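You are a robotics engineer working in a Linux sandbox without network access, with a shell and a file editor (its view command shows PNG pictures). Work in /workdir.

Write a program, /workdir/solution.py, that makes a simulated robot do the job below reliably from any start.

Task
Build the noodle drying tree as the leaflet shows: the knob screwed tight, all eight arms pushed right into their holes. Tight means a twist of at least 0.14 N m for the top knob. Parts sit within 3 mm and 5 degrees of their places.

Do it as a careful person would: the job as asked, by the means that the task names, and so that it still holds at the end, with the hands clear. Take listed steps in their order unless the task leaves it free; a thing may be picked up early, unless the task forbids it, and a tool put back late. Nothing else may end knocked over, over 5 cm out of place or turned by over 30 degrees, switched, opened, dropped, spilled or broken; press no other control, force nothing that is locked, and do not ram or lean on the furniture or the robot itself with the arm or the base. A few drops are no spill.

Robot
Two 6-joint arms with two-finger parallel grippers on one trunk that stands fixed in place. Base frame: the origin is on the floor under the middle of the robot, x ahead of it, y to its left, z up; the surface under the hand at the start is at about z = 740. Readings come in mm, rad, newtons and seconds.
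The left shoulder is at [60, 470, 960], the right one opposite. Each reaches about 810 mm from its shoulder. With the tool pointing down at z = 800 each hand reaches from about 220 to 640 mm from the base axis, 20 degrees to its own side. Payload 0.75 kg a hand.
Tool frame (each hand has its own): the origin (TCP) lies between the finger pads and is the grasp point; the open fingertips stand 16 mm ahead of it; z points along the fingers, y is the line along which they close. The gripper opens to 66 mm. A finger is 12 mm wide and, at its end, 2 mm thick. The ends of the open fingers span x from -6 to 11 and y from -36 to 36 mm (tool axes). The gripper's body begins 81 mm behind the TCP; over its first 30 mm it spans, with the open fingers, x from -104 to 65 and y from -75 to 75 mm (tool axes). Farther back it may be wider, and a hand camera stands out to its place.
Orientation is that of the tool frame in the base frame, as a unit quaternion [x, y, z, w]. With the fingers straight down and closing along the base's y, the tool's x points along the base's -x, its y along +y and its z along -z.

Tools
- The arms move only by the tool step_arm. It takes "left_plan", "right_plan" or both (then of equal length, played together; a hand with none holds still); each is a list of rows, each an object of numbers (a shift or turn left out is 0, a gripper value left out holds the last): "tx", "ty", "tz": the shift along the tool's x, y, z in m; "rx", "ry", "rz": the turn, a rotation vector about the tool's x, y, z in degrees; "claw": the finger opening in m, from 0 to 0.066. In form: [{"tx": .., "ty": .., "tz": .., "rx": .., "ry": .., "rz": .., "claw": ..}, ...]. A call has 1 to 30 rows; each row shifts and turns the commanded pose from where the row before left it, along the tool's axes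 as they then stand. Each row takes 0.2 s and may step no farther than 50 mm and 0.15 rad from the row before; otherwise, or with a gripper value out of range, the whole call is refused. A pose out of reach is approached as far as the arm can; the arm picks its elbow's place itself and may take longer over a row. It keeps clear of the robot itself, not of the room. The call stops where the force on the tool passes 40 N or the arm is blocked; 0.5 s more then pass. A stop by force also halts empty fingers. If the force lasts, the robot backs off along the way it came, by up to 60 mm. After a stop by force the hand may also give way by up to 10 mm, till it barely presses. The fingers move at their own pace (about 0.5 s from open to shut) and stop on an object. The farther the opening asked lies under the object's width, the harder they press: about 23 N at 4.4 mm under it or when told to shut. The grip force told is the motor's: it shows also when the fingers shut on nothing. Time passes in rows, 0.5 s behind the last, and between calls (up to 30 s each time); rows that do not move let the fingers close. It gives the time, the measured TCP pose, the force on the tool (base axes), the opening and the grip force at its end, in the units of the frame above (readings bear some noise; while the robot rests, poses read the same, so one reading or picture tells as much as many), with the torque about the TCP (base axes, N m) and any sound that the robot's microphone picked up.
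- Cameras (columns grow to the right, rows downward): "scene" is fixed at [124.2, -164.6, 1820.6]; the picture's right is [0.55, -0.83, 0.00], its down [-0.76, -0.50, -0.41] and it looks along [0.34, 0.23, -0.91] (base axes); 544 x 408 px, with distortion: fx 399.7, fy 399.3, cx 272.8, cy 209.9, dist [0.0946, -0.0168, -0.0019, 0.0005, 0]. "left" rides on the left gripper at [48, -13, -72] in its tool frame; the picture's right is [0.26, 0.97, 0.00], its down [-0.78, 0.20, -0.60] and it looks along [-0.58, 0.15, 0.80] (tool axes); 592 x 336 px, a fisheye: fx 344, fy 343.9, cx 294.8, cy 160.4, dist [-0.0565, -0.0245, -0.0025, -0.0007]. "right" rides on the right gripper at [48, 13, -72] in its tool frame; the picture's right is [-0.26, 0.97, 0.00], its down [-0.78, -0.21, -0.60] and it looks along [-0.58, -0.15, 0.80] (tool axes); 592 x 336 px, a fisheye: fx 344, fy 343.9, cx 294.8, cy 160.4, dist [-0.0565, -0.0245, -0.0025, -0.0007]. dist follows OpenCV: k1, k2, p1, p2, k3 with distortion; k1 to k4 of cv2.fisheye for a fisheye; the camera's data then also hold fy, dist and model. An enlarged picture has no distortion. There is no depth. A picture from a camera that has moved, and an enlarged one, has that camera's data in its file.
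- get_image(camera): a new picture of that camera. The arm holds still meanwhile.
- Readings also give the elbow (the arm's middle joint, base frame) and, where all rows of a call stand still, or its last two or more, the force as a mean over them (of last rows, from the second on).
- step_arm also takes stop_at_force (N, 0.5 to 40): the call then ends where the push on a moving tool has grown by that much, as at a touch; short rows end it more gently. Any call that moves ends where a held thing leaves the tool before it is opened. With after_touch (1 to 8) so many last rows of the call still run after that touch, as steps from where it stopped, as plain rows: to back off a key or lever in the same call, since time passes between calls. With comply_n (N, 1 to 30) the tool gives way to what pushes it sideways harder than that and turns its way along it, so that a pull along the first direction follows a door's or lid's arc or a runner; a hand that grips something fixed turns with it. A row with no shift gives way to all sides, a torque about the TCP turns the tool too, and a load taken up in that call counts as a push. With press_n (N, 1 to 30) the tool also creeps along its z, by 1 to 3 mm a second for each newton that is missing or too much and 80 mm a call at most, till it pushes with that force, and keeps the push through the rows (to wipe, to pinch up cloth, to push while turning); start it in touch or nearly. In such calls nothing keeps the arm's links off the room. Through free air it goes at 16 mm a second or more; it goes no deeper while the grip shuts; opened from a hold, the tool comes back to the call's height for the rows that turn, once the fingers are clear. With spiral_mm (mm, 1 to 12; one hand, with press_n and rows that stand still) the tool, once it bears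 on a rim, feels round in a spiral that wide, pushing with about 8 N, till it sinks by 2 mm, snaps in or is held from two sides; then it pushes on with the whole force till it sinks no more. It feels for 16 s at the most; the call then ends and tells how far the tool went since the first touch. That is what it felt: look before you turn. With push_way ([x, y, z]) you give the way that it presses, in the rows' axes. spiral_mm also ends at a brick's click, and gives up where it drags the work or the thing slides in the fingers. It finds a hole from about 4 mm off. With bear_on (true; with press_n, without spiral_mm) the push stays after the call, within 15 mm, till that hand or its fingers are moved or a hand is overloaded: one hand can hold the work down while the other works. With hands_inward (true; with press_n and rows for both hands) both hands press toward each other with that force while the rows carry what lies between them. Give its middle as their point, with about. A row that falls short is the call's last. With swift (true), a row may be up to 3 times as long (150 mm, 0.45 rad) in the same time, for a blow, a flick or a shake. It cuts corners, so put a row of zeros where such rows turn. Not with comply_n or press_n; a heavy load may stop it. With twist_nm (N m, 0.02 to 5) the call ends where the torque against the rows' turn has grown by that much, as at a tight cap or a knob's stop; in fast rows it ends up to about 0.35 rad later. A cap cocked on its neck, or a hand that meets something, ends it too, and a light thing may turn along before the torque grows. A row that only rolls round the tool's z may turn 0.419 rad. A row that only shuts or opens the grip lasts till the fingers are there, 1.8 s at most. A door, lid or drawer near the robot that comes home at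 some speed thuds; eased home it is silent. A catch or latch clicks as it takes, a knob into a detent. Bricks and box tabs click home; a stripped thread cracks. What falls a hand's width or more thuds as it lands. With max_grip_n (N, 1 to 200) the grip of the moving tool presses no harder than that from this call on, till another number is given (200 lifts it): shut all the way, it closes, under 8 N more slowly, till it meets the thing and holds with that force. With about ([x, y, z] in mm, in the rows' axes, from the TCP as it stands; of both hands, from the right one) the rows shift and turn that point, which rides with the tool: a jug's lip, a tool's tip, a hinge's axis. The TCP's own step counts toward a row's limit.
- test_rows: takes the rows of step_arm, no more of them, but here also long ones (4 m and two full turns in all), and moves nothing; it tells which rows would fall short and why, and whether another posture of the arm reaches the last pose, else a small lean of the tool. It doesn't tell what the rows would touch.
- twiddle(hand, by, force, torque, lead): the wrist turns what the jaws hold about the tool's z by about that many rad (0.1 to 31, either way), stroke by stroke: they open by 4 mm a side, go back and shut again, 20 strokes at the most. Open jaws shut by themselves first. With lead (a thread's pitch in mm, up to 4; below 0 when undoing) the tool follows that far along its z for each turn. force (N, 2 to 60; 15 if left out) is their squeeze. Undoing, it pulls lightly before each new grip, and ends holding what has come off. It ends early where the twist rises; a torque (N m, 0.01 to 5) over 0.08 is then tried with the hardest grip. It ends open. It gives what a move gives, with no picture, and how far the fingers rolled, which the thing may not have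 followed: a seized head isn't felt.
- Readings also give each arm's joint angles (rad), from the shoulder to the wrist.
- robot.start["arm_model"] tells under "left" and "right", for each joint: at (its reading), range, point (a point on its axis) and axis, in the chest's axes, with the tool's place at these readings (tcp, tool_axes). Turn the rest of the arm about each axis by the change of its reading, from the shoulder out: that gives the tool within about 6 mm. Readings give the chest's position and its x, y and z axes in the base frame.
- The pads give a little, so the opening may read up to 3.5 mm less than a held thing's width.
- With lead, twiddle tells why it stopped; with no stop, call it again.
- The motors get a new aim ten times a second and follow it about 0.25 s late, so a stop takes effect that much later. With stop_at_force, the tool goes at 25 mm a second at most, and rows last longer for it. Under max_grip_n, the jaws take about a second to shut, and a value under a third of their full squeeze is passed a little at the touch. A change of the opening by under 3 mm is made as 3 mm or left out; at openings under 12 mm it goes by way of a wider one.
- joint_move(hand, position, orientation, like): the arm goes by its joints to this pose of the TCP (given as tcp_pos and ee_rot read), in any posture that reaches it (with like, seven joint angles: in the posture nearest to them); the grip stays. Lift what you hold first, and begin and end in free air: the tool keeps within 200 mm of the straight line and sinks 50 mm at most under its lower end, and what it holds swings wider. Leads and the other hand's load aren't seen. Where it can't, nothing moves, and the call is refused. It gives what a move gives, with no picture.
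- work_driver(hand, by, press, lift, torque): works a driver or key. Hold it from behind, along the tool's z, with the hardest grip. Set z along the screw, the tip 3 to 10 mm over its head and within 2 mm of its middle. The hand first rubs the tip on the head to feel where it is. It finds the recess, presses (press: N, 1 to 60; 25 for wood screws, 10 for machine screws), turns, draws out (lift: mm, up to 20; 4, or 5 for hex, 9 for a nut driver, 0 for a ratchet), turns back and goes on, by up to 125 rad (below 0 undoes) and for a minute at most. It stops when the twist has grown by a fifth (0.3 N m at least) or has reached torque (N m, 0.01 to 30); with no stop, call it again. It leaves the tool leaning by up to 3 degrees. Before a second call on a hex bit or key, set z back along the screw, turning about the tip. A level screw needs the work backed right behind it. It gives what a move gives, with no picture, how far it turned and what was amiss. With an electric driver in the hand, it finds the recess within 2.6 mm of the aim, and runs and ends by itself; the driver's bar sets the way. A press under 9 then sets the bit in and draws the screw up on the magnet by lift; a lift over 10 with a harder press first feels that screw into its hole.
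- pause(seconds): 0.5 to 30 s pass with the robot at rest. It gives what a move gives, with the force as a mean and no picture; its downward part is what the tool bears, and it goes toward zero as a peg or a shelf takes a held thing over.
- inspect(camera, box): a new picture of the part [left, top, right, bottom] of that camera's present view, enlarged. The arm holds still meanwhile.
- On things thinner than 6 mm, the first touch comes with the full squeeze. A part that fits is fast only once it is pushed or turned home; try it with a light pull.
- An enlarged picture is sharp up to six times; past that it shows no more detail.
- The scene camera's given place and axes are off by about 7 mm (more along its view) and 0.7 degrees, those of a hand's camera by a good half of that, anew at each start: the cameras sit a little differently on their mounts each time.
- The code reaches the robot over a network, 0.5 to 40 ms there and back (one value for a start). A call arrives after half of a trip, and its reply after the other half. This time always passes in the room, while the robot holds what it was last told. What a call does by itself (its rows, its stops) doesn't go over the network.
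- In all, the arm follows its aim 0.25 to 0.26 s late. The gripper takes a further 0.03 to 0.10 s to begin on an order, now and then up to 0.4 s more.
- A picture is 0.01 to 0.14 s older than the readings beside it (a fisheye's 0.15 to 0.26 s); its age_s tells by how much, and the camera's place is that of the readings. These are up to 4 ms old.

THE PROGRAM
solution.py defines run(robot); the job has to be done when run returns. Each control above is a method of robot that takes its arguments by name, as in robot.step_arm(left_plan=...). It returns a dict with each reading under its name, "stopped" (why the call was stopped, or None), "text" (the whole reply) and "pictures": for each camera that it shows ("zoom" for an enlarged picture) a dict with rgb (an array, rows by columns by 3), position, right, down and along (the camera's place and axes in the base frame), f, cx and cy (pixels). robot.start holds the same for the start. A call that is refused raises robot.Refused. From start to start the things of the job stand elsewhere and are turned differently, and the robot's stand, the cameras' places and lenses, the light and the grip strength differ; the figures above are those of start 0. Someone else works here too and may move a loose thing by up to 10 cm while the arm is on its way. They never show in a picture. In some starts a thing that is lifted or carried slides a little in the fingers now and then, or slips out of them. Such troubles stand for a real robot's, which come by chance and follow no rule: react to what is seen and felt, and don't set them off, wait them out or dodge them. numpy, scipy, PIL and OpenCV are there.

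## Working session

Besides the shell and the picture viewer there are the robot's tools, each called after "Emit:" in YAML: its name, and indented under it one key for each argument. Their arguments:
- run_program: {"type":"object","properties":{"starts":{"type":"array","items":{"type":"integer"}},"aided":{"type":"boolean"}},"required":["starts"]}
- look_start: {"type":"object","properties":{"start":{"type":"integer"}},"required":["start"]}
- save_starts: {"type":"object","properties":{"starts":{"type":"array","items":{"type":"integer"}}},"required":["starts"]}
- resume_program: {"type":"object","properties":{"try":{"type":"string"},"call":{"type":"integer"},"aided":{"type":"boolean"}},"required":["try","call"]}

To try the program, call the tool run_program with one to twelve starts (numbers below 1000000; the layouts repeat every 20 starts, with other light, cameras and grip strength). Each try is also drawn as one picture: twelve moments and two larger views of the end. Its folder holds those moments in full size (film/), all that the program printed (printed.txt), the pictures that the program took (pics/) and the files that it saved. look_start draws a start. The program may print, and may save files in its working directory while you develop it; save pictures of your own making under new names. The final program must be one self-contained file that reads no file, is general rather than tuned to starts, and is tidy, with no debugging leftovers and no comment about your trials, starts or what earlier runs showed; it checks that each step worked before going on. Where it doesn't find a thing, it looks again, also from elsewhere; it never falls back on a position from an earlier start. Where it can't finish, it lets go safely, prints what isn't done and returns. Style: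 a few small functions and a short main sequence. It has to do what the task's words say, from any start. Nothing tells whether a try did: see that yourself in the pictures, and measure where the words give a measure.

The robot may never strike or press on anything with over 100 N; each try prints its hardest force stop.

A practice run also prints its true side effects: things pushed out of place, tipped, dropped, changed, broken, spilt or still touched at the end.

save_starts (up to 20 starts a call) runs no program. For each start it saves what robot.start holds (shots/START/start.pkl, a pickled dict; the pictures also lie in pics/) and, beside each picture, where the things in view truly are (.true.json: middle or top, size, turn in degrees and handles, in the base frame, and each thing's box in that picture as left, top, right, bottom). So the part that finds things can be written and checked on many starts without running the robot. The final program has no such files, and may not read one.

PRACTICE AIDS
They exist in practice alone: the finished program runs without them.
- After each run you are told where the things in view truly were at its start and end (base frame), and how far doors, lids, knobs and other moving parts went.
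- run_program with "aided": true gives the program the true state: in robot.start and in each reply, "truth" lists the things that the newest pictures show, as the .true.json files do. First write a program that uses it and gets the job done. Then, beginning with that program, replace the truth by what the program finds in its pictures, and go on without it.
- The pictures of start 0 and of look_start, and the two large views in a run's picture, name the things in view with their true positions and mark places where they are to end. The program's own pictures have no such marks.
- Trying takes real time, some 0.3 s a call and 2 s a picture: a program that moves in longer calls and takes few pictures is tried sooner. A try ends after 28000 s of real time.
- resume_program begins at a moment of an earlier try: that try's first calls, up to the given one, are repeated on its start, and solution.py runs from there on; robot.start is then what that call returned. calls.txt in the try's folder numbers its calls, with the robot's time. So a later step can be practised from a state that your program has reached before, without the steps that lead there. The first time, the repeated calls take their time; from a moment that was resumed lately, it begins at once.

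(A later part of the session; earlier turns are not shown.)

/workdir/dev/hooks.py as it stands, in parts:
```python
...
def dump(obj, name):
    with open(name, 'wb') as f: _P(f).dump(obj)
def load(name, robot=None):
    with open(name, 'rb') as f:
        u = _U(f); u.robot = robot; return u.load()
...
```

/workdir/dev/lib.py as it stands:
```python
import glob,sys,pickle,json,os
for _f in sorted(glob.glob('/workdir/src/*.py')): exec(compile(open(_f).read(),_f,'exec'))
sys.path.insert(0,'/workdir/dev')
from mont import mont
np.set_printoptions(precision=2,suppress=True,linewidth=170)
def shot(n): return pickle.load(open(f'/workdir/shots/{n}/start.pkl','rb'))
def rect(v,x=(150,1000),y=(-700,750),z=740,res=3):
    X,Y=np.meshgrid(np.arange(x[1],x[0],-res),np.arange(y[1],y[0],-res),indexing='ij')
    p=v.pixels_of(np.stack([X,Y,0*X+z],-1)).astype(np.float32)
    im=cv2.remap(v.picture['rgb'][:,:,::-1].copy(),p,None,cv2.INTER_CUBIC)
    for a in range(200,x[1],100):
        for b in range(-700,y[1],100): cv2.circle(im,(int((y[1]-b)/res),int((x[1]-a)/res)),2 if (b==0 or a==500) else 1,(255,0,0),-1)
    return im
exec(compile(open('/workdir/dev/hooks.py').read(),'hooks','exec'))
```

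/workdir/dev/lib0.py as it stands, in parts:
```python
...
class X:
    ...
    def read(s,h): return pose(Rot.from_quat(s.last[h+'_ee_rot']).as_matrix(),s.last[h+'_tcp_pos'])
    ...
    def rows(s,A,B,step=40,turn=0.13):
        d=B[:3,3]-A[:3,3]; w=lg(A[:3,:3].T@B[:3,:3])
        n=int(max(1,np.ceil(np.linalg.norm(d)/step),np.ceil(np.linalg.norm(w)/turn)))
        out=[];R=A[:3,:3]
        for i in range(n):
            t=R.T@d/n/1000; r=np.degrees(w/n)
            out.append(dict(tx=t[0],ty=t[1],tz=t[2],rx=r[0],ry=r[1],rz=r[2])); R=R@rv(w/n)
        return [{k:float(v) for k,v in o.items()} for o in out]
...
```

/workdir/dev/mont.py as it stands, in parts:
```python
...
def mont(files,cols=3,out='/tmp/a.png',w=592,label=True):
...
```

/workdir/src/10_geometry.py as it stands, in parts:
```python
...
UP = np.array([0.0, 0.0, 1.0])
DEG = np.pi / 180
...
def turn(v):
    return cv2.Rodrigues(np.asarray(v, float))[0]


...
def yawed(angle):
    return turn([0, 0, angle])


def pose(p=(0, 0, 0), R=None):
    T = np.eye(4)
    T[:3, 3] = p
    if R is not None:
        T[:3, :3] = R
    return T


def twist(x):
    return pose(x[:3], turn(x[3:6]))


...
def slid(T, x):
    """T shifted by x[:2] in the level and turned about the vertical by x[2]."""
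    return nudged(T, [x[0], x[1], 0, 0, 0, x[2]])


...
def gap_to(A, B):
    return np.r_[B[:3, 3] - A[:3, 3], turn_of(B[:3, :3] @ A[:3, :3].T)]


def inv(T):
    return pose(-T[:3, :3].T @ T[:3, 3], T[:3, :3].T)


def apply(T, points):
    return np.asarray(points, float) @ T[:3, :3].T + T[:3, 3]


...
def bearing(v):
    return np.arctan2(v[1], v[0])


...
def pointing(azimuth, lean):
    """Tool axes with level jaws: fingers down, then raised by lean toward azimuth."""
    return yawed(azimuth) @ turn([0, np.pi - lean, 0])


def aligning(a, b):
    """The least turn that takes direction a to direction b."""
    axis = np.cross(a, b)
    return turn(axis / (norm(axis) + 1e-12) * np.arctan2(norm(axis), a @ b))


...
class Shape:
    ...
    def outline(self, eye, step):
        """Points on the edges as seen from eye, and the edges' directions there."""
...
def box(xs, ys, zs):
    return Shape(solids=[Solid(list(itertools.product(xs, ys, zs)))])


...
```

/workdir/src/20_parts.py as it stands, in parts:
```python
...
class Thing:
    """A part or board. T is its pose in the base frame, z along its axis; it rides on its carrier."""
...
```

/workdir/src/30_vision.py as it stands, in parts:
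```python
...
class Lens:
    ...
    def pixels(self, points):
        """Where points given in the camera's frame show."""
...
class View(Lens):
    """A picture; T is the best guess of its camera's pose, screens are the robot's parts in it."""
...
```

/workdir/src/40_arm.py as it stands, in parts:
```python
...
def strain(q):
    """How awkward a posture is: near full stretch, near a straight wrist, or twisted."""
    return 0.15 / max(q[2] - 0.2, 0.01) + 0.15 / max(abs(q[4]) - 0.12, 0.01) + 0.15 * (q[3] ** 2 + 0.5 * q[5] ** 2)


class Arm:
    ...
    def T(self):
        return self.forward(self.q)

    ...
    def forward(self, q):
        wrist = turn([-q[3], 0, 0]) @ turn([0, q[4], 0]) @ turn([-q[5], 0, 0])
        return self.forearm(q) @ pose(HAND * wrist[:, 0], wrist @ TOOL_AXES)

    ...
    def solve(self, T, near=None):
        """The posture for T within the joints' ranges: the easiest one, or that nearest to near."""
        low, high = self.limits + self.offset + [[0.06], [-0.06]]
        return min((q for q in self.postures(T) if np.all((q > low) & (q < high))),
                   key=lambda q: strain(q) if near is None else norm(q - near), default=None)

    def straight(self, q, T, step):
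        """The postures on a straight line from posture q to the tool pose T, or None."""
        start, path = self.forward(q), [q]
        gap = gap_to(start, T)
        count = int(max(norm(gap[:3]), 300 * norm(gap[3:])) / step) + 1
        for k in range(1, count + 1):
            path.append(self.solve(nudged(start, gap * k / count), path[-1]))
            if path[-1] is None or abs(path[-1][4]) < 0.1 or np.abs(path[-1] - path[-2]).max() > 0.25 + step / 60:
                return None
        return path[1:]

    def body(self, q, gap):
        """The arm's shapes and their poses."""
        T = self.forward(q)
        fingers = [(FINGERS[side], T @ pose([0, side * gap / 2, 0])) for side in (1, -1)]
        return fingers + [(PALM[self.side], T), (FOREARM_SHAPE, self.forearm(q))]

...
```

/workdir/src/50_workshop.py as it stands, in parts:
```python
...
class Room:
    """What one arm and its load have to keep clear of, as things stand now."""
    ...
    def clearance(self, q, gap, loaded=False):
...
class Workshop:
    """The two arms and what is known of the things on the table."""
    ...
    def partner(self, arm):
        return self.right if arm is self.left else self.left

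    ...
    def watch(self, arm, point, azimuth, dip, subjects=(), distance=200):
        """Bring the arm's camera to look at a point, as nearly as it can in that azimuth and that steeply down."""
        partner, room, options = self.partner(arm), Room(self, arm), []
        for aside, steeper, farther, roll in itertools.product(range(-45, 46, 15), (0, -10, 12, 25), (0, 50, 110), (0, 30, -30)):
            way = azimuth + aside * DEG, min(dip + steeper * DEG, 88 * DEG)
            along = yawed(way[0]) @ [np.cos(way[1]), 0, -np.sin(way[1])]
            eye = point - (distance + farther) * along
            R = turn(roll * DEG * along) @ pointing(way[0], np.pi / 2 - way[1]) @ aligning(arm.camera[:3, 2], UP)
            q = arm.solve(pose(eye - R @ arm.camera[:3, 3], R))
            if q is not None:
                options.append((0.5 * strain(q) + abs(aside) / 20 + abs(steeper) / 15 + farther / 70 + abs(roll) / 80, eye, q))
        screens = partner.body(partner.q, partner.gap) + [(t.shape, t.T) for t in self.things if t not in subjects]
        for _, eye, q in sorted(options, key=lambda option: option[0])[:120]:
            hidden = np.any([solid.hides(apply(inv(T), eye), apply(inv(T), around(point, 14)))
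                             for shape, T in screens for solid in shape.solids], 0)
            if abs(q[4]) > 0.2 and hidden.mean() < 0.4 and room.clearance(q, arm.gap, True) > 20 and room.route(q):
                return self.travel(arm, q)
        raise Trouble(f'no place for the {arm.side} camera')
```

```bash
cd /workdir; for f in dev/cal2.py dev/e4.py; do echo "#### $f"; cat $f; done
```

```text
#### dev/cal2.py
import sys,pickle; sys.path.insert(0,'dev')
from v0 import *
from scipy.optimize import least_squares
np.set_printoptions(precision=2,suppress=True,linewidth=170)
J=[0,1,3,4,5,6]
def chain(m,q):
    T=pose([0,0,960]); P=[];A=[]
    for j,a in zip(J,q):
        p,ax=np.array(m['point'][j]),unit(np.array(m['axis'][j]))
        P.append(apply(T,p));A.append(T[:3,:3]@ax)
        R=turn(ax*(a-m['at'][j])); T=T@pose(p-R@p,R)
    return T@pose(m['tcp'],Rotation.from_matrix(np.array(m['tool_axes']).T).as_matrix()),np.array(P),np.array(A)
for run in sys.argv[1:]:
  d=pickle.load(open(f'runs/{run}/cal.pkl','rb'))
  for h in('left','right'):
    m=d['model'][h]; O=[o for o in d['out'] if o['h']==h and o['sup']>.45]
    e=np.array([np.r_[(inv(o['tcp'])@chain(m,o['q'][J])[0])[:3,3],np.degrees(turn_of((inv(o['tcp'])@chain(m,o['q'][J])[0])[:3,:3]))] for o in O])
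    M=np.mean([inv(o['tcp'])@o['told'] for o in O],0); M[:3,:3]=Rotation.from_matrix(M[:3,:3]).as_matrix()
    print(run,h,len(O),'fk err',np.abs(e).max(0),'mount',M[:3,3])
    def feats(o):
        T,P,A=chain(m,o['q'][J]); g=np.array([0,0,-1.])
        com=[(P[1]+P[2])/2,(P[2]+P[4])/2,P[4]+.45*(T[:3,3]-P[4])]; ms=[.8,.7,.9]
        tau=np.zeros(6)
        for j in range(6):
            for c,mm,first in zip(com,ms,(1,3,5)):
                if j<=first: tau[j]+=A[j]@np.cross(c-P[j],g*mm*9.8)/1000
        Jm=np.array([np.r_[np.cross(A[j],T[:3,3]-P[j])/1000,A[j]] for j in range(6)])
        return tau,Jm@np.r_[o['F'],o['M']],T
    Fs=[feats(o) for o in O]
    def res(x,mode):
        out=[]
        for o,(tau,fr,T0) in zip(O,Fs):
            dq=x[:6].copy()
            if mode>0: dq=dq+x[12:18]*tau
            if mode==2: dq=dq+x[18:24]*fr
            if mode==3: dq=dq+x[18:24]*(o['q'][J]-[.7,.3,1.5,0,1.4,0])
            T=chain(m,o['q'][J]+dq)[0]@inv(T0)@o['told']@inv(M)@twist(x[6:12])@M
            E=inv(o['C'])@T
            out.append(np.r_[E[:3,3],turn_of(E[:3,:3])*300])
        return np.r_[np.ravel(out),x[:6]/.1,x[6:9]/5,x[9:12]/.01,x[12:]/.05]
    for mode in(0,1,2,3):
        r=least_squares(res,np.zeros(24),args=(mode,),loss='soft_l1',x_scale=[.01]*6+[1]*3+[.01]*15); x=r.x
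        e=r.fun[:-24].reshape(-1,6)
        print('  ',mode,'rms',(np.median(np.abs(e),0)*1.48*[1,1,1,.191,.191,.191]),'off',np.degrees(x[:6]),'mnt',x[6:9],np.degrees(x[9:12]))
        if mode: print('        sag',np.degrees(x[12:18]),'x',np.degrees(x[18:]))
#### dev/e4.py
def run(robot):
    L,R=setup4(robot); rng=np.random.default_rng(0); data=[]
    R.swing(pose([330,-330,1000],aimed(20,0)))
    for T in (pose([340,60,980],aimed(-55,45)),pose([400,350,900],aimed(-20,0)),pose([340,60,900],aimed(-55,70))):
        L.swing(T); q0=L.q_aim.copy(); data.append((L.q_aim,L.q,L.force))
        d=np.zeros(6)
        for i in range(36):
            if i%6==0: s=rng.choice([-1,1],6) if i==0 else -s
            d=d+s*np.radians([.2,.5,.4,.4,.4,.4])*rng.uniform(.3,1.5,6)
            L.play([q0+d]); data.append((L.q_aim,L.q,L.force))
    pickle.dump(data,open('fric.pkl','wb'))
    R.swing(pose([260,-130,960],aimed(60,45)))
    for roll in (0,60,120,170,-60,-120):
        L.swing(pose([370,60,930],aimed(-50,0,roll)),claw=66 if roll>=0 else 20); R.view(tag='grip'); R.view([130,0,460,200],tag='grip')
    L.swing(pose([370,60,930],aimed(-50,0,0)),claw=0)
    L.swing(pose([475,81,850],aimed(-45,15,0)))
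    L.line(pose([475,81,790],aimed(-45,15,0)),step=10); print(L.tcp[:3,3],L.force); R.view()
    L.line(pose([477,79,774],aimed(-45,15,0)),step=5); print(L.tcp[:3,3],L.force); R.view()
    L.line(pose([477,79,850],aimed(-45,15,0)))
    L.swing(pose([475+100,81+10,850],aimed(-35,30,0)))
    L.line(pose([475+100,81+10,768],aimed(-35,30,0)),step=10)
    for i in range(12):
        L.line(pose([575-i*10-10,91,768],aimed(-35,30,0)),step=5); print(L.tcp[:3,3],L.force,truth(L,'weighted tree base')); 
        if i%4==0: robot.get_image(camera='scene')
    L.line(pose([470,91,880],aimed(-35,30,0)))
    save()
```

```bash
cd /workdir; cat dev/mont.py; ls shots/0 shots/0/pics; python3 dev/mont.py 4 480 $(for i in 0 1 2 3 4 5 6 7 8 9 10 11 12 13 14 15; do ls shots/$i/pics/*scene.png; done); cat dev/cal1.py
```

```text
import cv2,glob,numpy as np,sys
def mont(files,cols=3,out='/tmp/a.png',w=592,label=True):
    im=[]
    for f in files:
        a=cv2.imread(f) if isinstance(f,str) else f
        s=w/a.shape[1]; a=cv2.resize(a,None,fx=s,fy=s,interpolation=cv2.INTER_AREA if s<1 else cv2.INTER_CUBIC)
        if label and isinstance(f,str): cv2.putText(a,f.split('/')[-1][:-4],(4,14),0,0.45,(0,255,255),1)
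        im.append(a)
    rows=[]
    for i in range(0,len(im),cols):
        r=im[i:i+cols]; h=max(a.shape[0] for a in r)
        r=[np.pad(a,((0,h-a.shape[0]),(0,w-a.shape[1]),(0,0))) for a in r]
        r+= [np.zeros((h,w,3),np.uint8)]*(cols-len(r)); rows.append(np.hstack(r))
    cv2.imwrite(out,np.vstack(rows))
if __name__=='__main__':
    mont(sys.argv[3:],int(sys.argv[1]),w=int(sys.argv[2]))
shots/0:
pics
start.pkl

shots/0/pics:
000_left.json
000_left.png
000_left.true.json
000_right.json
000_right.png
000_right.true.json
000_scene.json
000_scene.png
000_scene.true.json
import sys,pickle; sys.path.insert(0,'dev')
from v0 import *
from mont import mont
np.set_printoptions(precision=1,suppress=True,linewidth=160)
def rod(l,r,c=1.5): return lathe([(-l/2,r-c),(-l/2+2*c,r),(l/2-2*c,r),(l/2,r-c)],rims=[(-l/2,r-c),(l/2,r-c)])
S={'weighted tree base':block(150,150,-8,16)+Shape(square(15.5,16)),
 'square post':block(14,14,-114.5,97.5),
 'long sleeve':lathe([(-50,15.5),(50,15.5)]),'short sleeve':lathe([(-20,15.5),(20,15.5)]),
 'dark hub':lathe([(-12,30),(12,30)])+Shape(square(14.8,12)),'red hub':lathe([(-12,30),(12,30)])+Shape(square(14.8,12)),
 'thick washer':lathe([(-4.5,20),(4.5,20)]),'dowel arm':rod(140,4.5),
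 'mat':block(260,290,-4,4),'rack':block(200,290,-4,4)}
def world(truth):
    out=[]
    for t in truth:
        n=t['name']; a=np.radians(t['yaw'])
        if n not in S: continue
        c=np.array(t['centre'])
        if n=='dowel arm': c[2]=762.5; out.append((n,pose(c,yawed(a)@turn([0,np.pi/2,0]))))
        elif n=='square post':
            out.append((n,pose(c,yawed(a+np.pi/2)@turn([0,np.pi/2,0]))))
            out.append(('mat',pose(c+yawed(a+np.pi/2)@[-3,-115,-21],yawed(a+np.pi/2))))
        elif t['tilt']==0:
            if n=='thick washer': c[2]=t['foot_top_z'][0]+4.5
            out.append((n,pose(c,yawed(a))))
    D=np.array([T[:3,3] for n,T in out if n=='dowel arm']); d=D[0]-D[-1]
    out.append(('rack',pose([*D.mean(0)[:2],744],yawed(np.arctan2(d[1],d[0])-np.pi/2))))
    return out
def coarse(v,items,R=50):
    uvs=[];ns=[]
    for s,M in items:
        P,uv,n=visible(v,s,M,items,6); uvs.append(uv);ns.append(n)
    uv=np.vstack(uvs).round().astype(int);n=np.vstack(ns)
    k=np.round(np.arctan2(n[:,1],n[:,0])/np.pi*12).astype(int)%12
    E=np.array([cv2.GaussianBlur(cv2.dilate(e*getattr(v,'mask',1),np.ones((3,3))),(0,0),1.5) for e in v.ridges()])
    E=np.pad(E,((0,0),(R,R),(R,R)),constant_values=0.1)
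    sc=sum(E[kk,y:y+2*R+1,x:x+2*R+1] for kk,(x,y) in zip(k,uv))/len(uv)
    y,x=np.unravel_index(sc.argmax(),sc.shape)
    return np.array([x-R,y-R]),sc.max()
if __name__=='__main__':
  for run in sys.argv[1:]:
    d=pickle.load(open(f'runs/{run}/log.pkl','rb')); L=d['log']
    W=world(L[0]['truth'])
    vs=[View(L[i]['pic']) for i in (1,2,3)]
    T=vs[0].T
    sh,sc=coarse(vs[0],[(S[n],inv(T)@w) for n,w in W]); T=T@twist([0,0,0,sh[1]/vs[0].f[0],-sh[0]/vs[0].f[0],0])
    pairs=[(v,S[n]) for v in vs for n,w in W]
    x,sup,_=fit(pairs,lambda x:[inv(T@twist(x))@w for v in vs for n,w in W],[10]*3+[.02]*3,(10,6,3,3))
    T=T@twist(x); print('scene cam err',T[:3,3]-vs[0].told[:3,3],np.degrees(turn_of(T[:3,:3]@vs[0].told[:3,:3].T)))
    def mv(w,y): return pose(w[:3,3]+[y[0],y[1],0],yawed(y[2])@w[:3,:3])
    def mdl(x):
        C=inv(T@twist(x[:6])); ws=[C@mv(w,x[6+3*i:9+3*i]) for i,(n,w) in enumerate(W)]; return ws*3
    x,sup,_=fit(pairs,mdl,[3]*3+[.003]*3+[.5,.5,.01]*len(W),(4,3,2))
    T=T@twist(x[:6]); W=[(n,mv(w,x[6+3*i:9+3*i])) for i,(n,w) in enumerate(W)]
    print(np.abs(x[6:].reshape(-1,3)[:,:2]).max())
    ims=[];out=[]
    for h in('left','right'):
        ls=[l for l in L if l['cam']==h and l['tag'] in('cal','rep')]
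        med=np.percentile([l['pic']['rgb'].max(2) for l in ls],80,axis=0)
        mask=cv2.erode((med>90).astype(np.uint8),np.ones((9,9)))
        for l in ls:
            v=View(l['pic']); v.mask=mask.astype(np.float32)
            ins=v.inside
            v.inside=lambda uv,margin=3,ins=ins: ins(uv)&(mask[np.clip(uv[:,1].astype(int),0,335),np.clip(uv[:,0].astype(int),0,591)]>0)
            best=None
            for roll in(-.05,0,.05):
                C=v.T@twist([0,0,0,0,0,roll])
                sh,sc=coarse(v,[(S[n],inv(C)@w) for n,w in W])
                if best is None or sc>best[0]: best=sc,C@twist([0,0,0,sh[1]/344,-sh[0]/344,0])
            C=best[1]
            x,sup,cov=fit([(v,S[n]) for n,w in W],lambda x:[inv(C@twist(x))@w for n,w in W],[20]*3+[.06]*3,(14,9,6,4,3,2))
            C=C@twist(x); st=l['state']
            E=inv(v.told)@C
            ims.append(draw(v,[(S[n],inv(C)@w) for n,w in W]))
            out.append(dict(h=h,tag=l['tag'],C=C,told=v.told,q=np.array(st[h+'_joint angles']),cov=cov,sup=np.median(sup[sup>0]),tcp=pose(st[h+'_tcp_pos'],Rotation.from_quat(st[h+'_ee_rot']).as_matrix()),F=st[h+'_ft_force'],M=st[h+'_moment']))
            if len(sys.argv)==2: print(h,l['tag'],out[-1]['q'][[0,1,3,4,5,6]],'dp',C[:3,3]-v.told[:3,3],'dr',np.degrees(turn_of(C[:3,:3]@v.told[:3,:3].T)),'%.2f'%out[-1]['sup'],np.sqrt(np.diag(cov))[:3].max().round(1))
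    pickle.dump(dict(out=out,model=d['start']['arm_model'],W=W),open(f'runs/{run}/cal.pkl','wb'))
    mont(ims[0:76:13],3)
```

View /tmp/a.png

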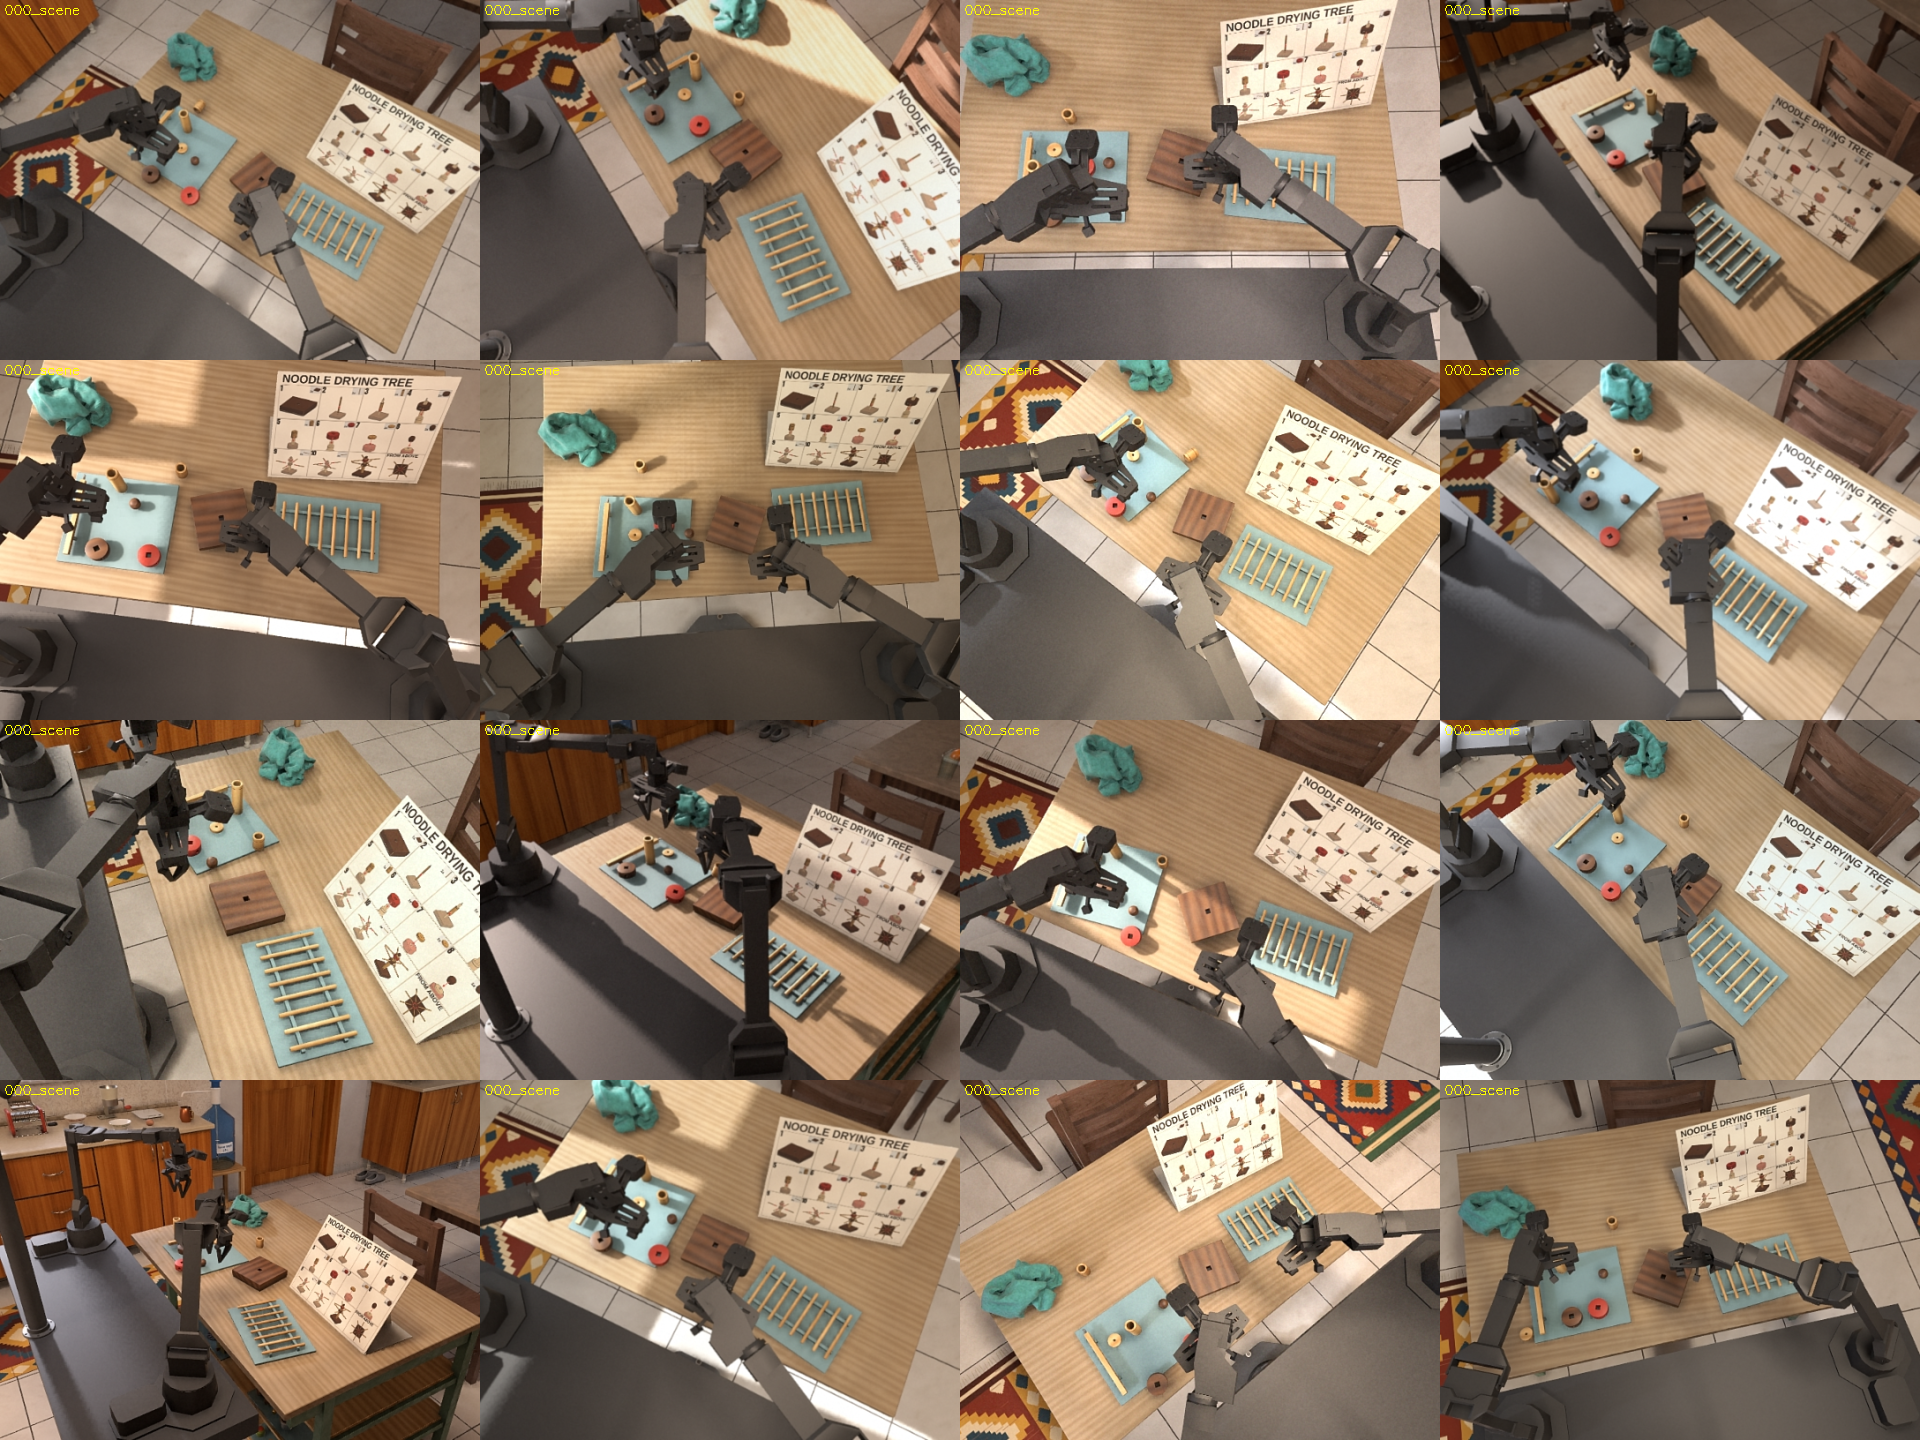

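```bash
cd /workdir; python3 - <<'E'
import json
t=json.load(open('shots/2/pics/000_scene.true.json'))
for x in t['things']: print(x)
print(t.keys())
E
python3 - <<'E'
exec(open('/workdir/dev/lib.py').read())
ims=[]
for n in (0,2,5,7,8,14,16,18):
    s=shot(n); ims.append(rect(View(s['pictures']['scene'])))
mont(ims,4,w=483)
for n in range(20):
    s=shot(n); print(n, s['left_tcp_pos'], s['right_tcp_pos'], s['chest position'], s['pictures']['left']['f'])
E
```

```text
{'name': 'weighted tree base', 'centre': [467.0, -35.0, 756.0], 'size': [150.0, 150.0, 32.0], 'yaw': 72.0, 'tilt': 0, 'foot_top_z': [740.0, 772.0], 'box': [211, 146, 284, 223]}
{'name': 'square post', 'centre': [438.0, 375.0, 765.0], 'size': [14.0, 14.0, 229.0], 'yaw': -90.0, 'tilt': 90, 'foot_top_z': [758.0, 772.0], 'box': [71, 150, 83, 201]}
{'name': 'long sleeve', 'centre': [430.0, 330.0, 798.0], 'size': [32.0, 32.0, 100.0], 'yaw': 83.0, 'tilt': 0, 'foot_top_z': [748.0, 848.0], 'box': [75, 181, 93, 196]}
{'name': 'dark hub', 'centre': [321.0, 304.0, 760.0], 'size': [60.0, 60.0, 24.0], 'yaw': -16.0, 'tilt': 0, 'foot_top_z': [748.0, 772.0], 'box': [97, 242, 117, 259]}
{'name': 'short sleeve', 'centre': [602.0, 277.0, 760.0], 'size': [32.0, 32.0, 40.0], 'yaw': -127.0, 'tilt': 0, 'foot_top_z': [740.0, 780.0], 'box': [115, 122, 133, 141]}
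{'name': 'red hub', 'centre': [455.0, 229.0, 760.0], 'size': [60.0, 60.0, 24.0], 'yaw': -88.0, 'tilt': 0, 'foot_top_z': [748.0, 772.0], 'box': [146, 181, 154, 199]}
{'name': 'thick washer', 'centre': [506.0, 312.0, 752.0], 'size': [40.0, 38.0, 9.0], 'yaw': 109.0, 'tilt': 0, 'foot_top_z': [748.0, 757.0], 'box': [98, 162, 116, 179]}
{'name': 'dowel arm', 'centre': [421.0, -182.0, 762.0], 'size': [140.0, 9.0, 9.0], 'yaw': -7.0, 'tilt': 0, 'foot_top_z': [758.0, 767.0], 'box': [308, 208, 314, 231]}
{'name': 'dowel arm', 'centre': [417.0, -217.0, 762.0], 'size': [140.0, 9.0, 9.0], 'yaw': -7.0, 'tilt': 0, 'foot_top_z': [758.0, 767.0], 'box': [324, 225, 328, 233]}
{'name': 'dowel arm', 'centre': [413.0, -252.0, 762.0], 'size': [140.0, 9.0, 9.0], 'yaw': -7.0, 'tilt': 0, 'foot_top_z': [758.0, 767.0]}
{'name': 'dowel arm', 'centre': [409.0, -287.0, 762.0], 'size': [140.0, 9.0, 9.0], 'yaw': -7.0, 'tilt': 0, 'foot_top_z': [758.0, 767.0], 'box': [353, 178, 361, 236]}
{'name': 'dowel arm', 'centre': [405.0, -321.0, 762.0], 'size': [140.0, 9.0, 9.0], 'yaw': -7.0, 'tilt': 0, 'foot_top_z': [758.0, 767.0], 'box': [371, 180, 375, 198]}
{'name': 'dowel arm', 'centre': [401.0, -356.0, 762.0], 'size': [140.0, 9.0, 9.0], 'yaw': -7.0, 'tilt': 0, 'foot_top_z': [758.0, 767.0], 'box': [385, 181, 390, 207]}
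{'name': 'dowel arm', 'centre': [397.0, -391.0, 762.0], 'size': [140.0, 9.0, 9.0], 'yaw': -7.0, 'tilt': 0, 'foot_top_z': [758.0, 767.0], 'box': [400, 183, 405, 218]}
{'name': 'dowel arm', 'centre': [392.0, -426.0, 762.0], 'size': [140.0, 9.0, 9.0], 'yaw': -7.0, 'tilt': 0, 'foot_top_z': [758.0, 767.0], 'box': [415, 185, 420, 229]}
{'name': 'top knob', 'centre': [465.0, 161.0, 762.0], 'size': [30.0, 29.0, 29.0], 'yaw': -179.0, 'tilt': 0, 'foot_top_z': [748.0, 777.0], 'box': [162, 178, 175, 191]}
dict_keys(['time_s', 'things'])
0 [346.0, 236.4, 1092.0] [347.4, -68.8, 1018.9] [-0.2, 0.0, 960.1] 344.0
1 [395.9, 289.5, 1023.8] [351.3, -37.4, 961.6] [0.0, -0.1, 960.1] 344.0
2 [265.3, 118.1, 1085.5] [329.7, -129.1, 1036.5] [0.2, -0.0, 959.9] 344.0
3 [419.5, 349.4, 1010.0] [349.3, -58.2, 1025.1] [0.2, -0.1, 960.1] 344.0
4 [358.4, 343.4, 1042.3] [353.0, -20.8, 961.4] [0.1, -0.0, 959.9] 344.0
5 [341.8, 94.3, 1019.5] [320.1, -150.1, 1023.4] [0.1, -0.1, 960.0] 344.0
6 [379.1, 253.4, 989.2] [280.8, -72.5, 1052.6] [-0.0, 0.1, 960.0] 344.0
7 [363.4, 207.0, 1019.3] [374.8, -185.6, 983.0] [-0.1, -0.0, 959.9] 344.0
8 [335.9, 113.7, 1031.3] [320.4, -150.8, 1021.9] [-0.0, 0.2, 960.3] 344.0
9 [372.6, 191.0, 1022.4] [345.4, -78.7, 983.1] [0.2, 0.0, 959.8] 344.0
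10 [337.6, 247.3, 1029.6] [274.7, -93.6, 1057.2] [-0.2, -0.1, 960.1] 344.0
11 [381.2, 234.9, 1053.8] [269.3, -108.0, 1066.6] [-0.2, 0.0, 960.0] 344.0
12 [369.4, 248.2, 1067.1] [347.3, -68.6, 961.7] [0.1, 0.0, 959.9] 344.0
13 [367.0, 200.4, 1010.9] [274.2, -93.2, 1057.3] [-0.1, 0.1, 960.2] 344.0
14 [300.8, 187.9, 1085.7] [333.1, -119.6, 1003.3] [0.0, -0.1, 959.9] 344.0
15 [400.7, 315.6, 1037.0] [350.8, -42.4, 961.1] [-0.1, -0.0, 959.9] 344.0
16 [335.9, 249.6, 1055.4] [339.6, -101.6, 1039.3] [0.2, -0.1, 959.8] 344.0
17 [413.2, 365.9, 1055.5] [349.3, -56.8, 1011.8] [-0.0, -0.1, 959.8] 344.0
18 [353.2, 224.6, 1033.8] [342.1, -91.6, 1039.4] [-0.1, -0.1, 960.2] 344.0
19 [390.5, 148.8, 962.4] [338.9, -101.1, 985.7] [-0.0, 0.1, 959.9] 344.0
```

View /tmp/a.png

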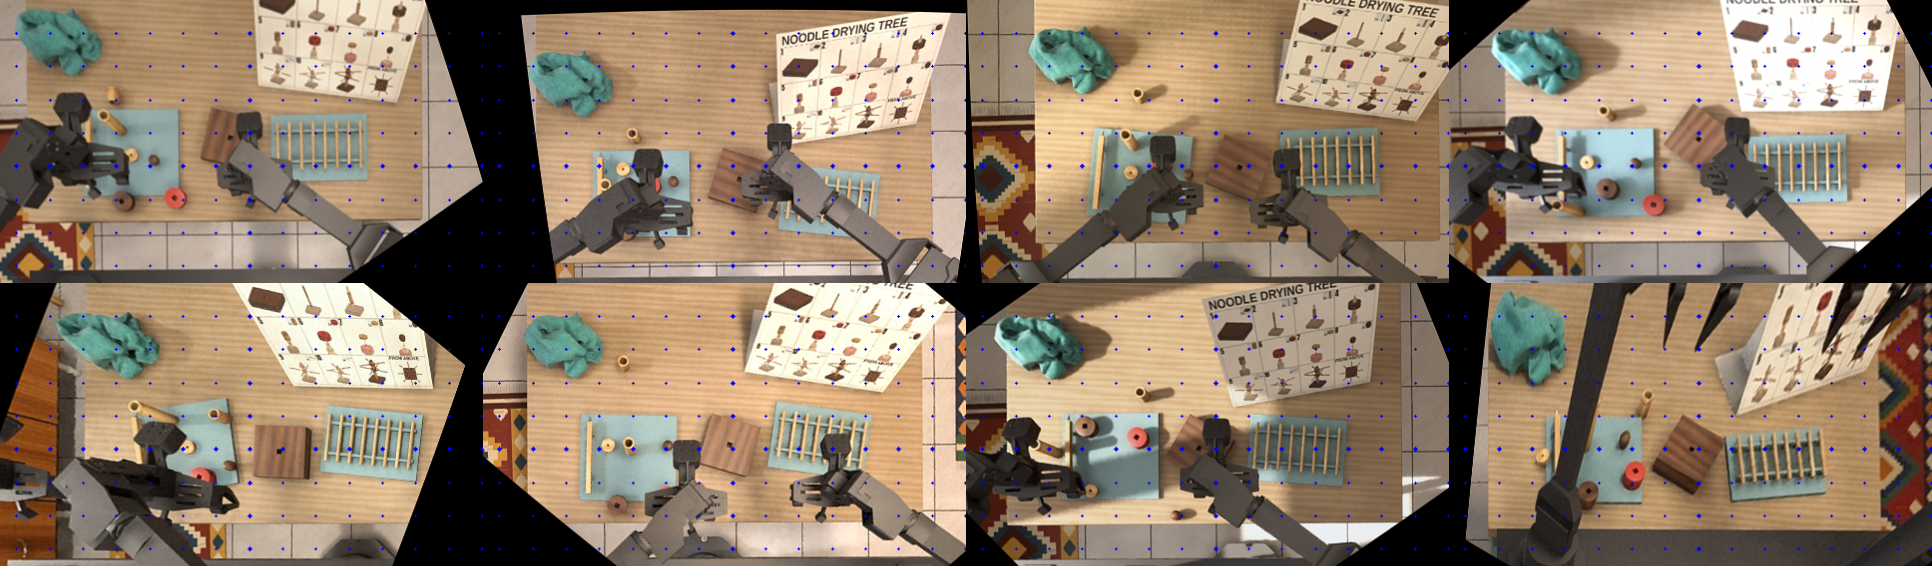

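```bash
cd /workdir; python3 - <<'E'
import re
p='src/40_arm.py'; s=open(p).read()
s=s.replace('''    def straight(self, q, T, step):''','''    def viewing(self, point, azimuth, dip, distance, roll):
        """The posture in which the camera looks at a point, in that azimuth and that steeply down."""
        along = yawed(azimuth) @ [np.cos(dip), 0, -np.sin(dip)]
        R = turn(roll * along) @ pointing(azimuth, np.pi / 2 - dip) @ aligning(self.camera[:3, 2], UP)
        return self.solve(pose(point - distance * along - R @ self.camera[:3, 3], R))

    def straight(self, q, T, step):''')
open(p,'w').write(s)
p='src/50_workshop.py'; s=open(p).read()
old=s[s.index("            way = azimuth + aside"):s.index("        screens = partner.body(partner.q, partner.gap) + [(t.shape")]
new='''            q = arm.viewing(point, azimuth + aside * DEG, dip + steeper * DEG, distance + farther, roll * DEG)
            if q is not None:
                options.append((0.5 * strain(q) + abs(aside) / 20 + abs(steeper) / 15 + farther / 70 + abs(roll) / 80, q))
'''
s=s.replace(old,new)
s=s.replace('''        for _, eye, q in sorted(options, key=lambda option: option[0])[:120]:
''','''        for _, q in sorted(options, key=lambda option: option[0])[:120]:
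            eye = (arm.forward(q) @ arm.camera)[:3, 3]
''')
open(p,'w').write(s)
E
cat > dev/design.py <<'E'
exec(open('/workdir/dev/lib.py').read())
class Rb: 
    def __init__(s,n): s.start=shot(n)
shop=Workshop(Rb(4)); L,R=shop.left,shop.right
shop.keep_out=[(box((150,1100),(-600,750),(740,880)),np.eye(4)),(box((540,1100),(-600,750),(880,1100)),np.eye(4))]
room=Room(shop,L); room.partner=np.array([[0,-900,0.]])
things=[Thing('parts board',pose([470,290,744])),Thing('base',pose([500,10,756],yawed(.3)))]
view=View(L.picture); view.screens=[(s,inv(L.T@L.camera)@T) for s,T in L.body(L.q,66)[:2]]
prior=np.r_[[2*DEG]*6,[4]*3,[.3*DEG]*3,[50,50,.2]*2]
def cam(q,x): return L.forward(q+x[:6])@twist(x[6:12])@L.camera
def info(q):
    C=cam(q,np.zeros(18)); rows=[]; 
    # params: 18 + 6 sway
    for i,t in enumerate(things):
        P,uv,n=view.outline(t.shape,inv(C)@t.T,[],8)
        if len(P)<5: continue
        J=[]
        for k in range(24):
            x=np.zeros(24); x[k]=1e-4*(prior[k] if k<18 else [.8,.8,.8,.15*DEG,.15*DEG,.15*DEG][k-18])
            M=inv(cam(q,x)@twist(x[18:]))@slid(t.T,x[12+3*i:15+3*i])
            J.append(np.sum((view.pixels(apply(M,P))-uv)*n,1)*1e4)
        rows.append(np.array(J).T/1.5)
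    if not rows: return None
    J=np.vstack(rows); H=J.T@J; H[18:,18:]+=np.eye(6)
    return H[:18,:18]-H[:18,18:]@np.linalg.solve(H[18:,18:],H[18:,:18])
cands=[]
for (x,y),az,dip,dist,roll in itertools.product([(480,150),(480,280),(500,0),(600,280)],(-40,0,40),(45,65,85,105,120),(280,360,480),(-90,-45,0,45,90)):
    P=np.array([x,y,740.]); q=L.viewing(P,bearing(P-L.shoulder)+az*DEG,dip*DEG,dist,roll*DEG)
    if q is None or abs(q[4])<.3 or strain(q)>2.2 or room.clearance(q,66)<25: continue
    H=info(q)
    if H is not None: cands.append(((x,y,az,dip,dist,roll),q,H))
print(len(cands))
# working postures
W=[]
rng=np.random.default_rng(0)
while len(W)<60:
    p=np.array([rng.uniform(330,600),rng.uniform(-20,420),rng.uniform(760,1000)])
    q=L.solve(pose(p,pointing(bearing(p-L.shoulder)+rng.uniform(-1.2,1.2),rng.uniform(0,1.5))))
    if q is None: continue
    J=[]
    for k in range(18):
        x=np.zeros(18); x[k]=1e-4*prior[k]
        g=gap_to(L.forward(q),L.forward(q+x[:6]))*1e4; J.append(np.r_[g[:3],g[3:]*100])
    W.append(np.array(J).T)
W=np.vstack(W); G=W.T@W/60
H0=np.eye(18); H0[0,0]+=400; H0[6,6]+=9; H0[7,7]+=25;H0[8,8]+=4
def crit(H): return np.sqrt(np.trace(np.linalg.solve(H,G)))
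for N in (6,8,10):
    sel=[]
    for k in range(N): H=H0+sum(cands[i][2] for i in sel); sel.append(min(range(len(cands)),key=lambda i:crit(H+cands[i][2])+(i in sel)*9))
    for it in range(2):
        for k in range(N):
            H=H0+sum(cands[i][2] for j,i in enumerate(sel) if j!=k); sel[k]=min(range(len(cands)),key=lambda i:crit(H+cands[i][2])+(i in sel and i!=sel[k])*9)
    print(N,crit(H0+sum(cands[i][2] for i in sel)))
    for i in sel: print('  ',cands[i][0],cands[i][1],L.forward(cands[i][1])[:3,3])
pickle.dump((cands,G,H0),open('/tmp/design.pkl','wb'))
E
time python3 dev/design.py
```

```text
140
6 1.4474846420401601
   (480, 280, 40, 45, 480, -90) [ 1.61 -0.42  2.51  1.84 -1.01  0.78] [ 214.15  203.25 1017.28]
   (480, 280, 0, 45, 480, -90) [-0.73 -0.72  2.69  1.02  1.63 -0.05] [ 227.01  392.1  1017.28]
   (480, 150, 40, 45, 480, -90) [ 1.55 -0.3   2.41  1.72 -0.77  0.74] [ 203.71  134.85 1017.28]
   (480, 150, -40, 85, 280, 90) [ 0.84  0.45  1.5  -0.68  1.05 -1.75] [478.33 167.17 930.96]
   (480, 280, -40, 45, 480, 90) [-0.53 -0.53  2.43  0.83  0.76  2.83] [ 361.87  530.86 1016.7 ]
   (480, 150, 40, 65, 360, 45) [ 0.86  0.55  1.06 -0.09  1.86  0.18] [363.6  145.75 985.5 ]
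8 1.3547882663213682
   (500, 0, 40, 45, 360, 0) [ 1.08  0.43  1.42 -0.05  1.08  0.92] [307.7   22.82 930.62]
   (480, 280, 0, 45, 480, -90) [-0.73 -0.72  2.69  1.02  1.63 -0.05] [ 227.01  392.1  1017.28]
   (480, 150, 40, 45, 480, -90) [ 1.55 -0.3   2.41  1.72 -0.77  0.74] [ 203.71  134.85 1017.28]
   (480, 150, -40, 85, 280, 90) [ 0.84  0.45  1.5  -0.68  1.05 -1.75] [478.33 167.17 930.96]
   (480, 280, -40, 45, 480, 90) [-0.53 -0.53  2.43  0.83  0.76  2.83] [ 361.87  530.86 1016.7 ]
   (480, 150, 40, 65, 360, 45) [ 0.86  0.55  1.06 -0.09  1.86  0.18] [363.6  145.75 985.5 ]
   (480, 280, -40, 45, 480, -90) [-0.59  0.28  1.71  0.7   2.01 -0.41] [ 358.26  528.49 1017.28]
   (480, 280, 40, 45, 480, -90) [ 1.61 -0.42  2.51  1.84 -1.01  0.78] [ 214.15  203.25 1017.28]
10 1.3035203583360957
   (480, 150, 40, 45, 480, -45) [ 1.29 -0.33  2.21 -0.38  0.66  2.13] [ 202.54  135.13 1016.12]
   (480, 280, 0, 45, 480, -90) [-0.73 -0.72  2.69  1.02  1.63 -0.05] [ 227.01  392.1  1017.28]
   (480, 150, 40, 45, 480, -90) [ 1.55 -0.3   2.41  1.72 -0.77  0.74] [ 203.71  134.85 1017.28]
   (480, 150, -40, 85, 280, 90) [ 0.84  0.45  1.5  -0.68  1.05 -1.75] [478.33 167.17 930.96]
   (480, 280, -40, 45, 480, 90) [-0.53 -0.53  2.43  0.83  0.76  2.83] [ 361.87  530.86 1016.7 ]
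   (480, 150, 40, 65, 360, 45) [ 0.86  0.55  1.06 -0.09  1.86  0.18] [363.6  145.75 985.5 ]
   (480, 280, -40, 45, 480, -90) [-0.59  0.28  1.71  0.7   2.01 -0.41] [ 358.26  528.49 1017.28]
   (480, 280, 40, 45, 480, -90) [ 1.61 -0.42  2.51  1.84 -1.01  0.78] [ 214.15  203.25 1017.28]
   (500, 0, 0, 45, 480, -90) [ 0.36 -0.19  2.31  1.32  1.    0.06] [ 309.33  200.53 1017.28]
   (500, 0, 0, 65, 360, 45) [ 0.92  0.83  0.56 -0.31  1.91 -0.69] [421.3   85.86 985.5 ]
real	0m2.194s
user	0m2.351s
sys	0m0.040s
```

```bash
cd /workdir; python3 - <<'E'
exec(open('/workdir/dev/lib.py').read())
ims=[]
for n in (12,14,9,18):
    s=shot(n); im=s['pictures']['scene']['rgb'][:,:,::-1].copy()
    im=cv2.resize(im,None,fx=1.75,fy=1.75,interpolation=cv2.INTER_CUBIC)
    ims.append(im)
mont(ims,2,w=952)
E
```

```text
(no output)
```

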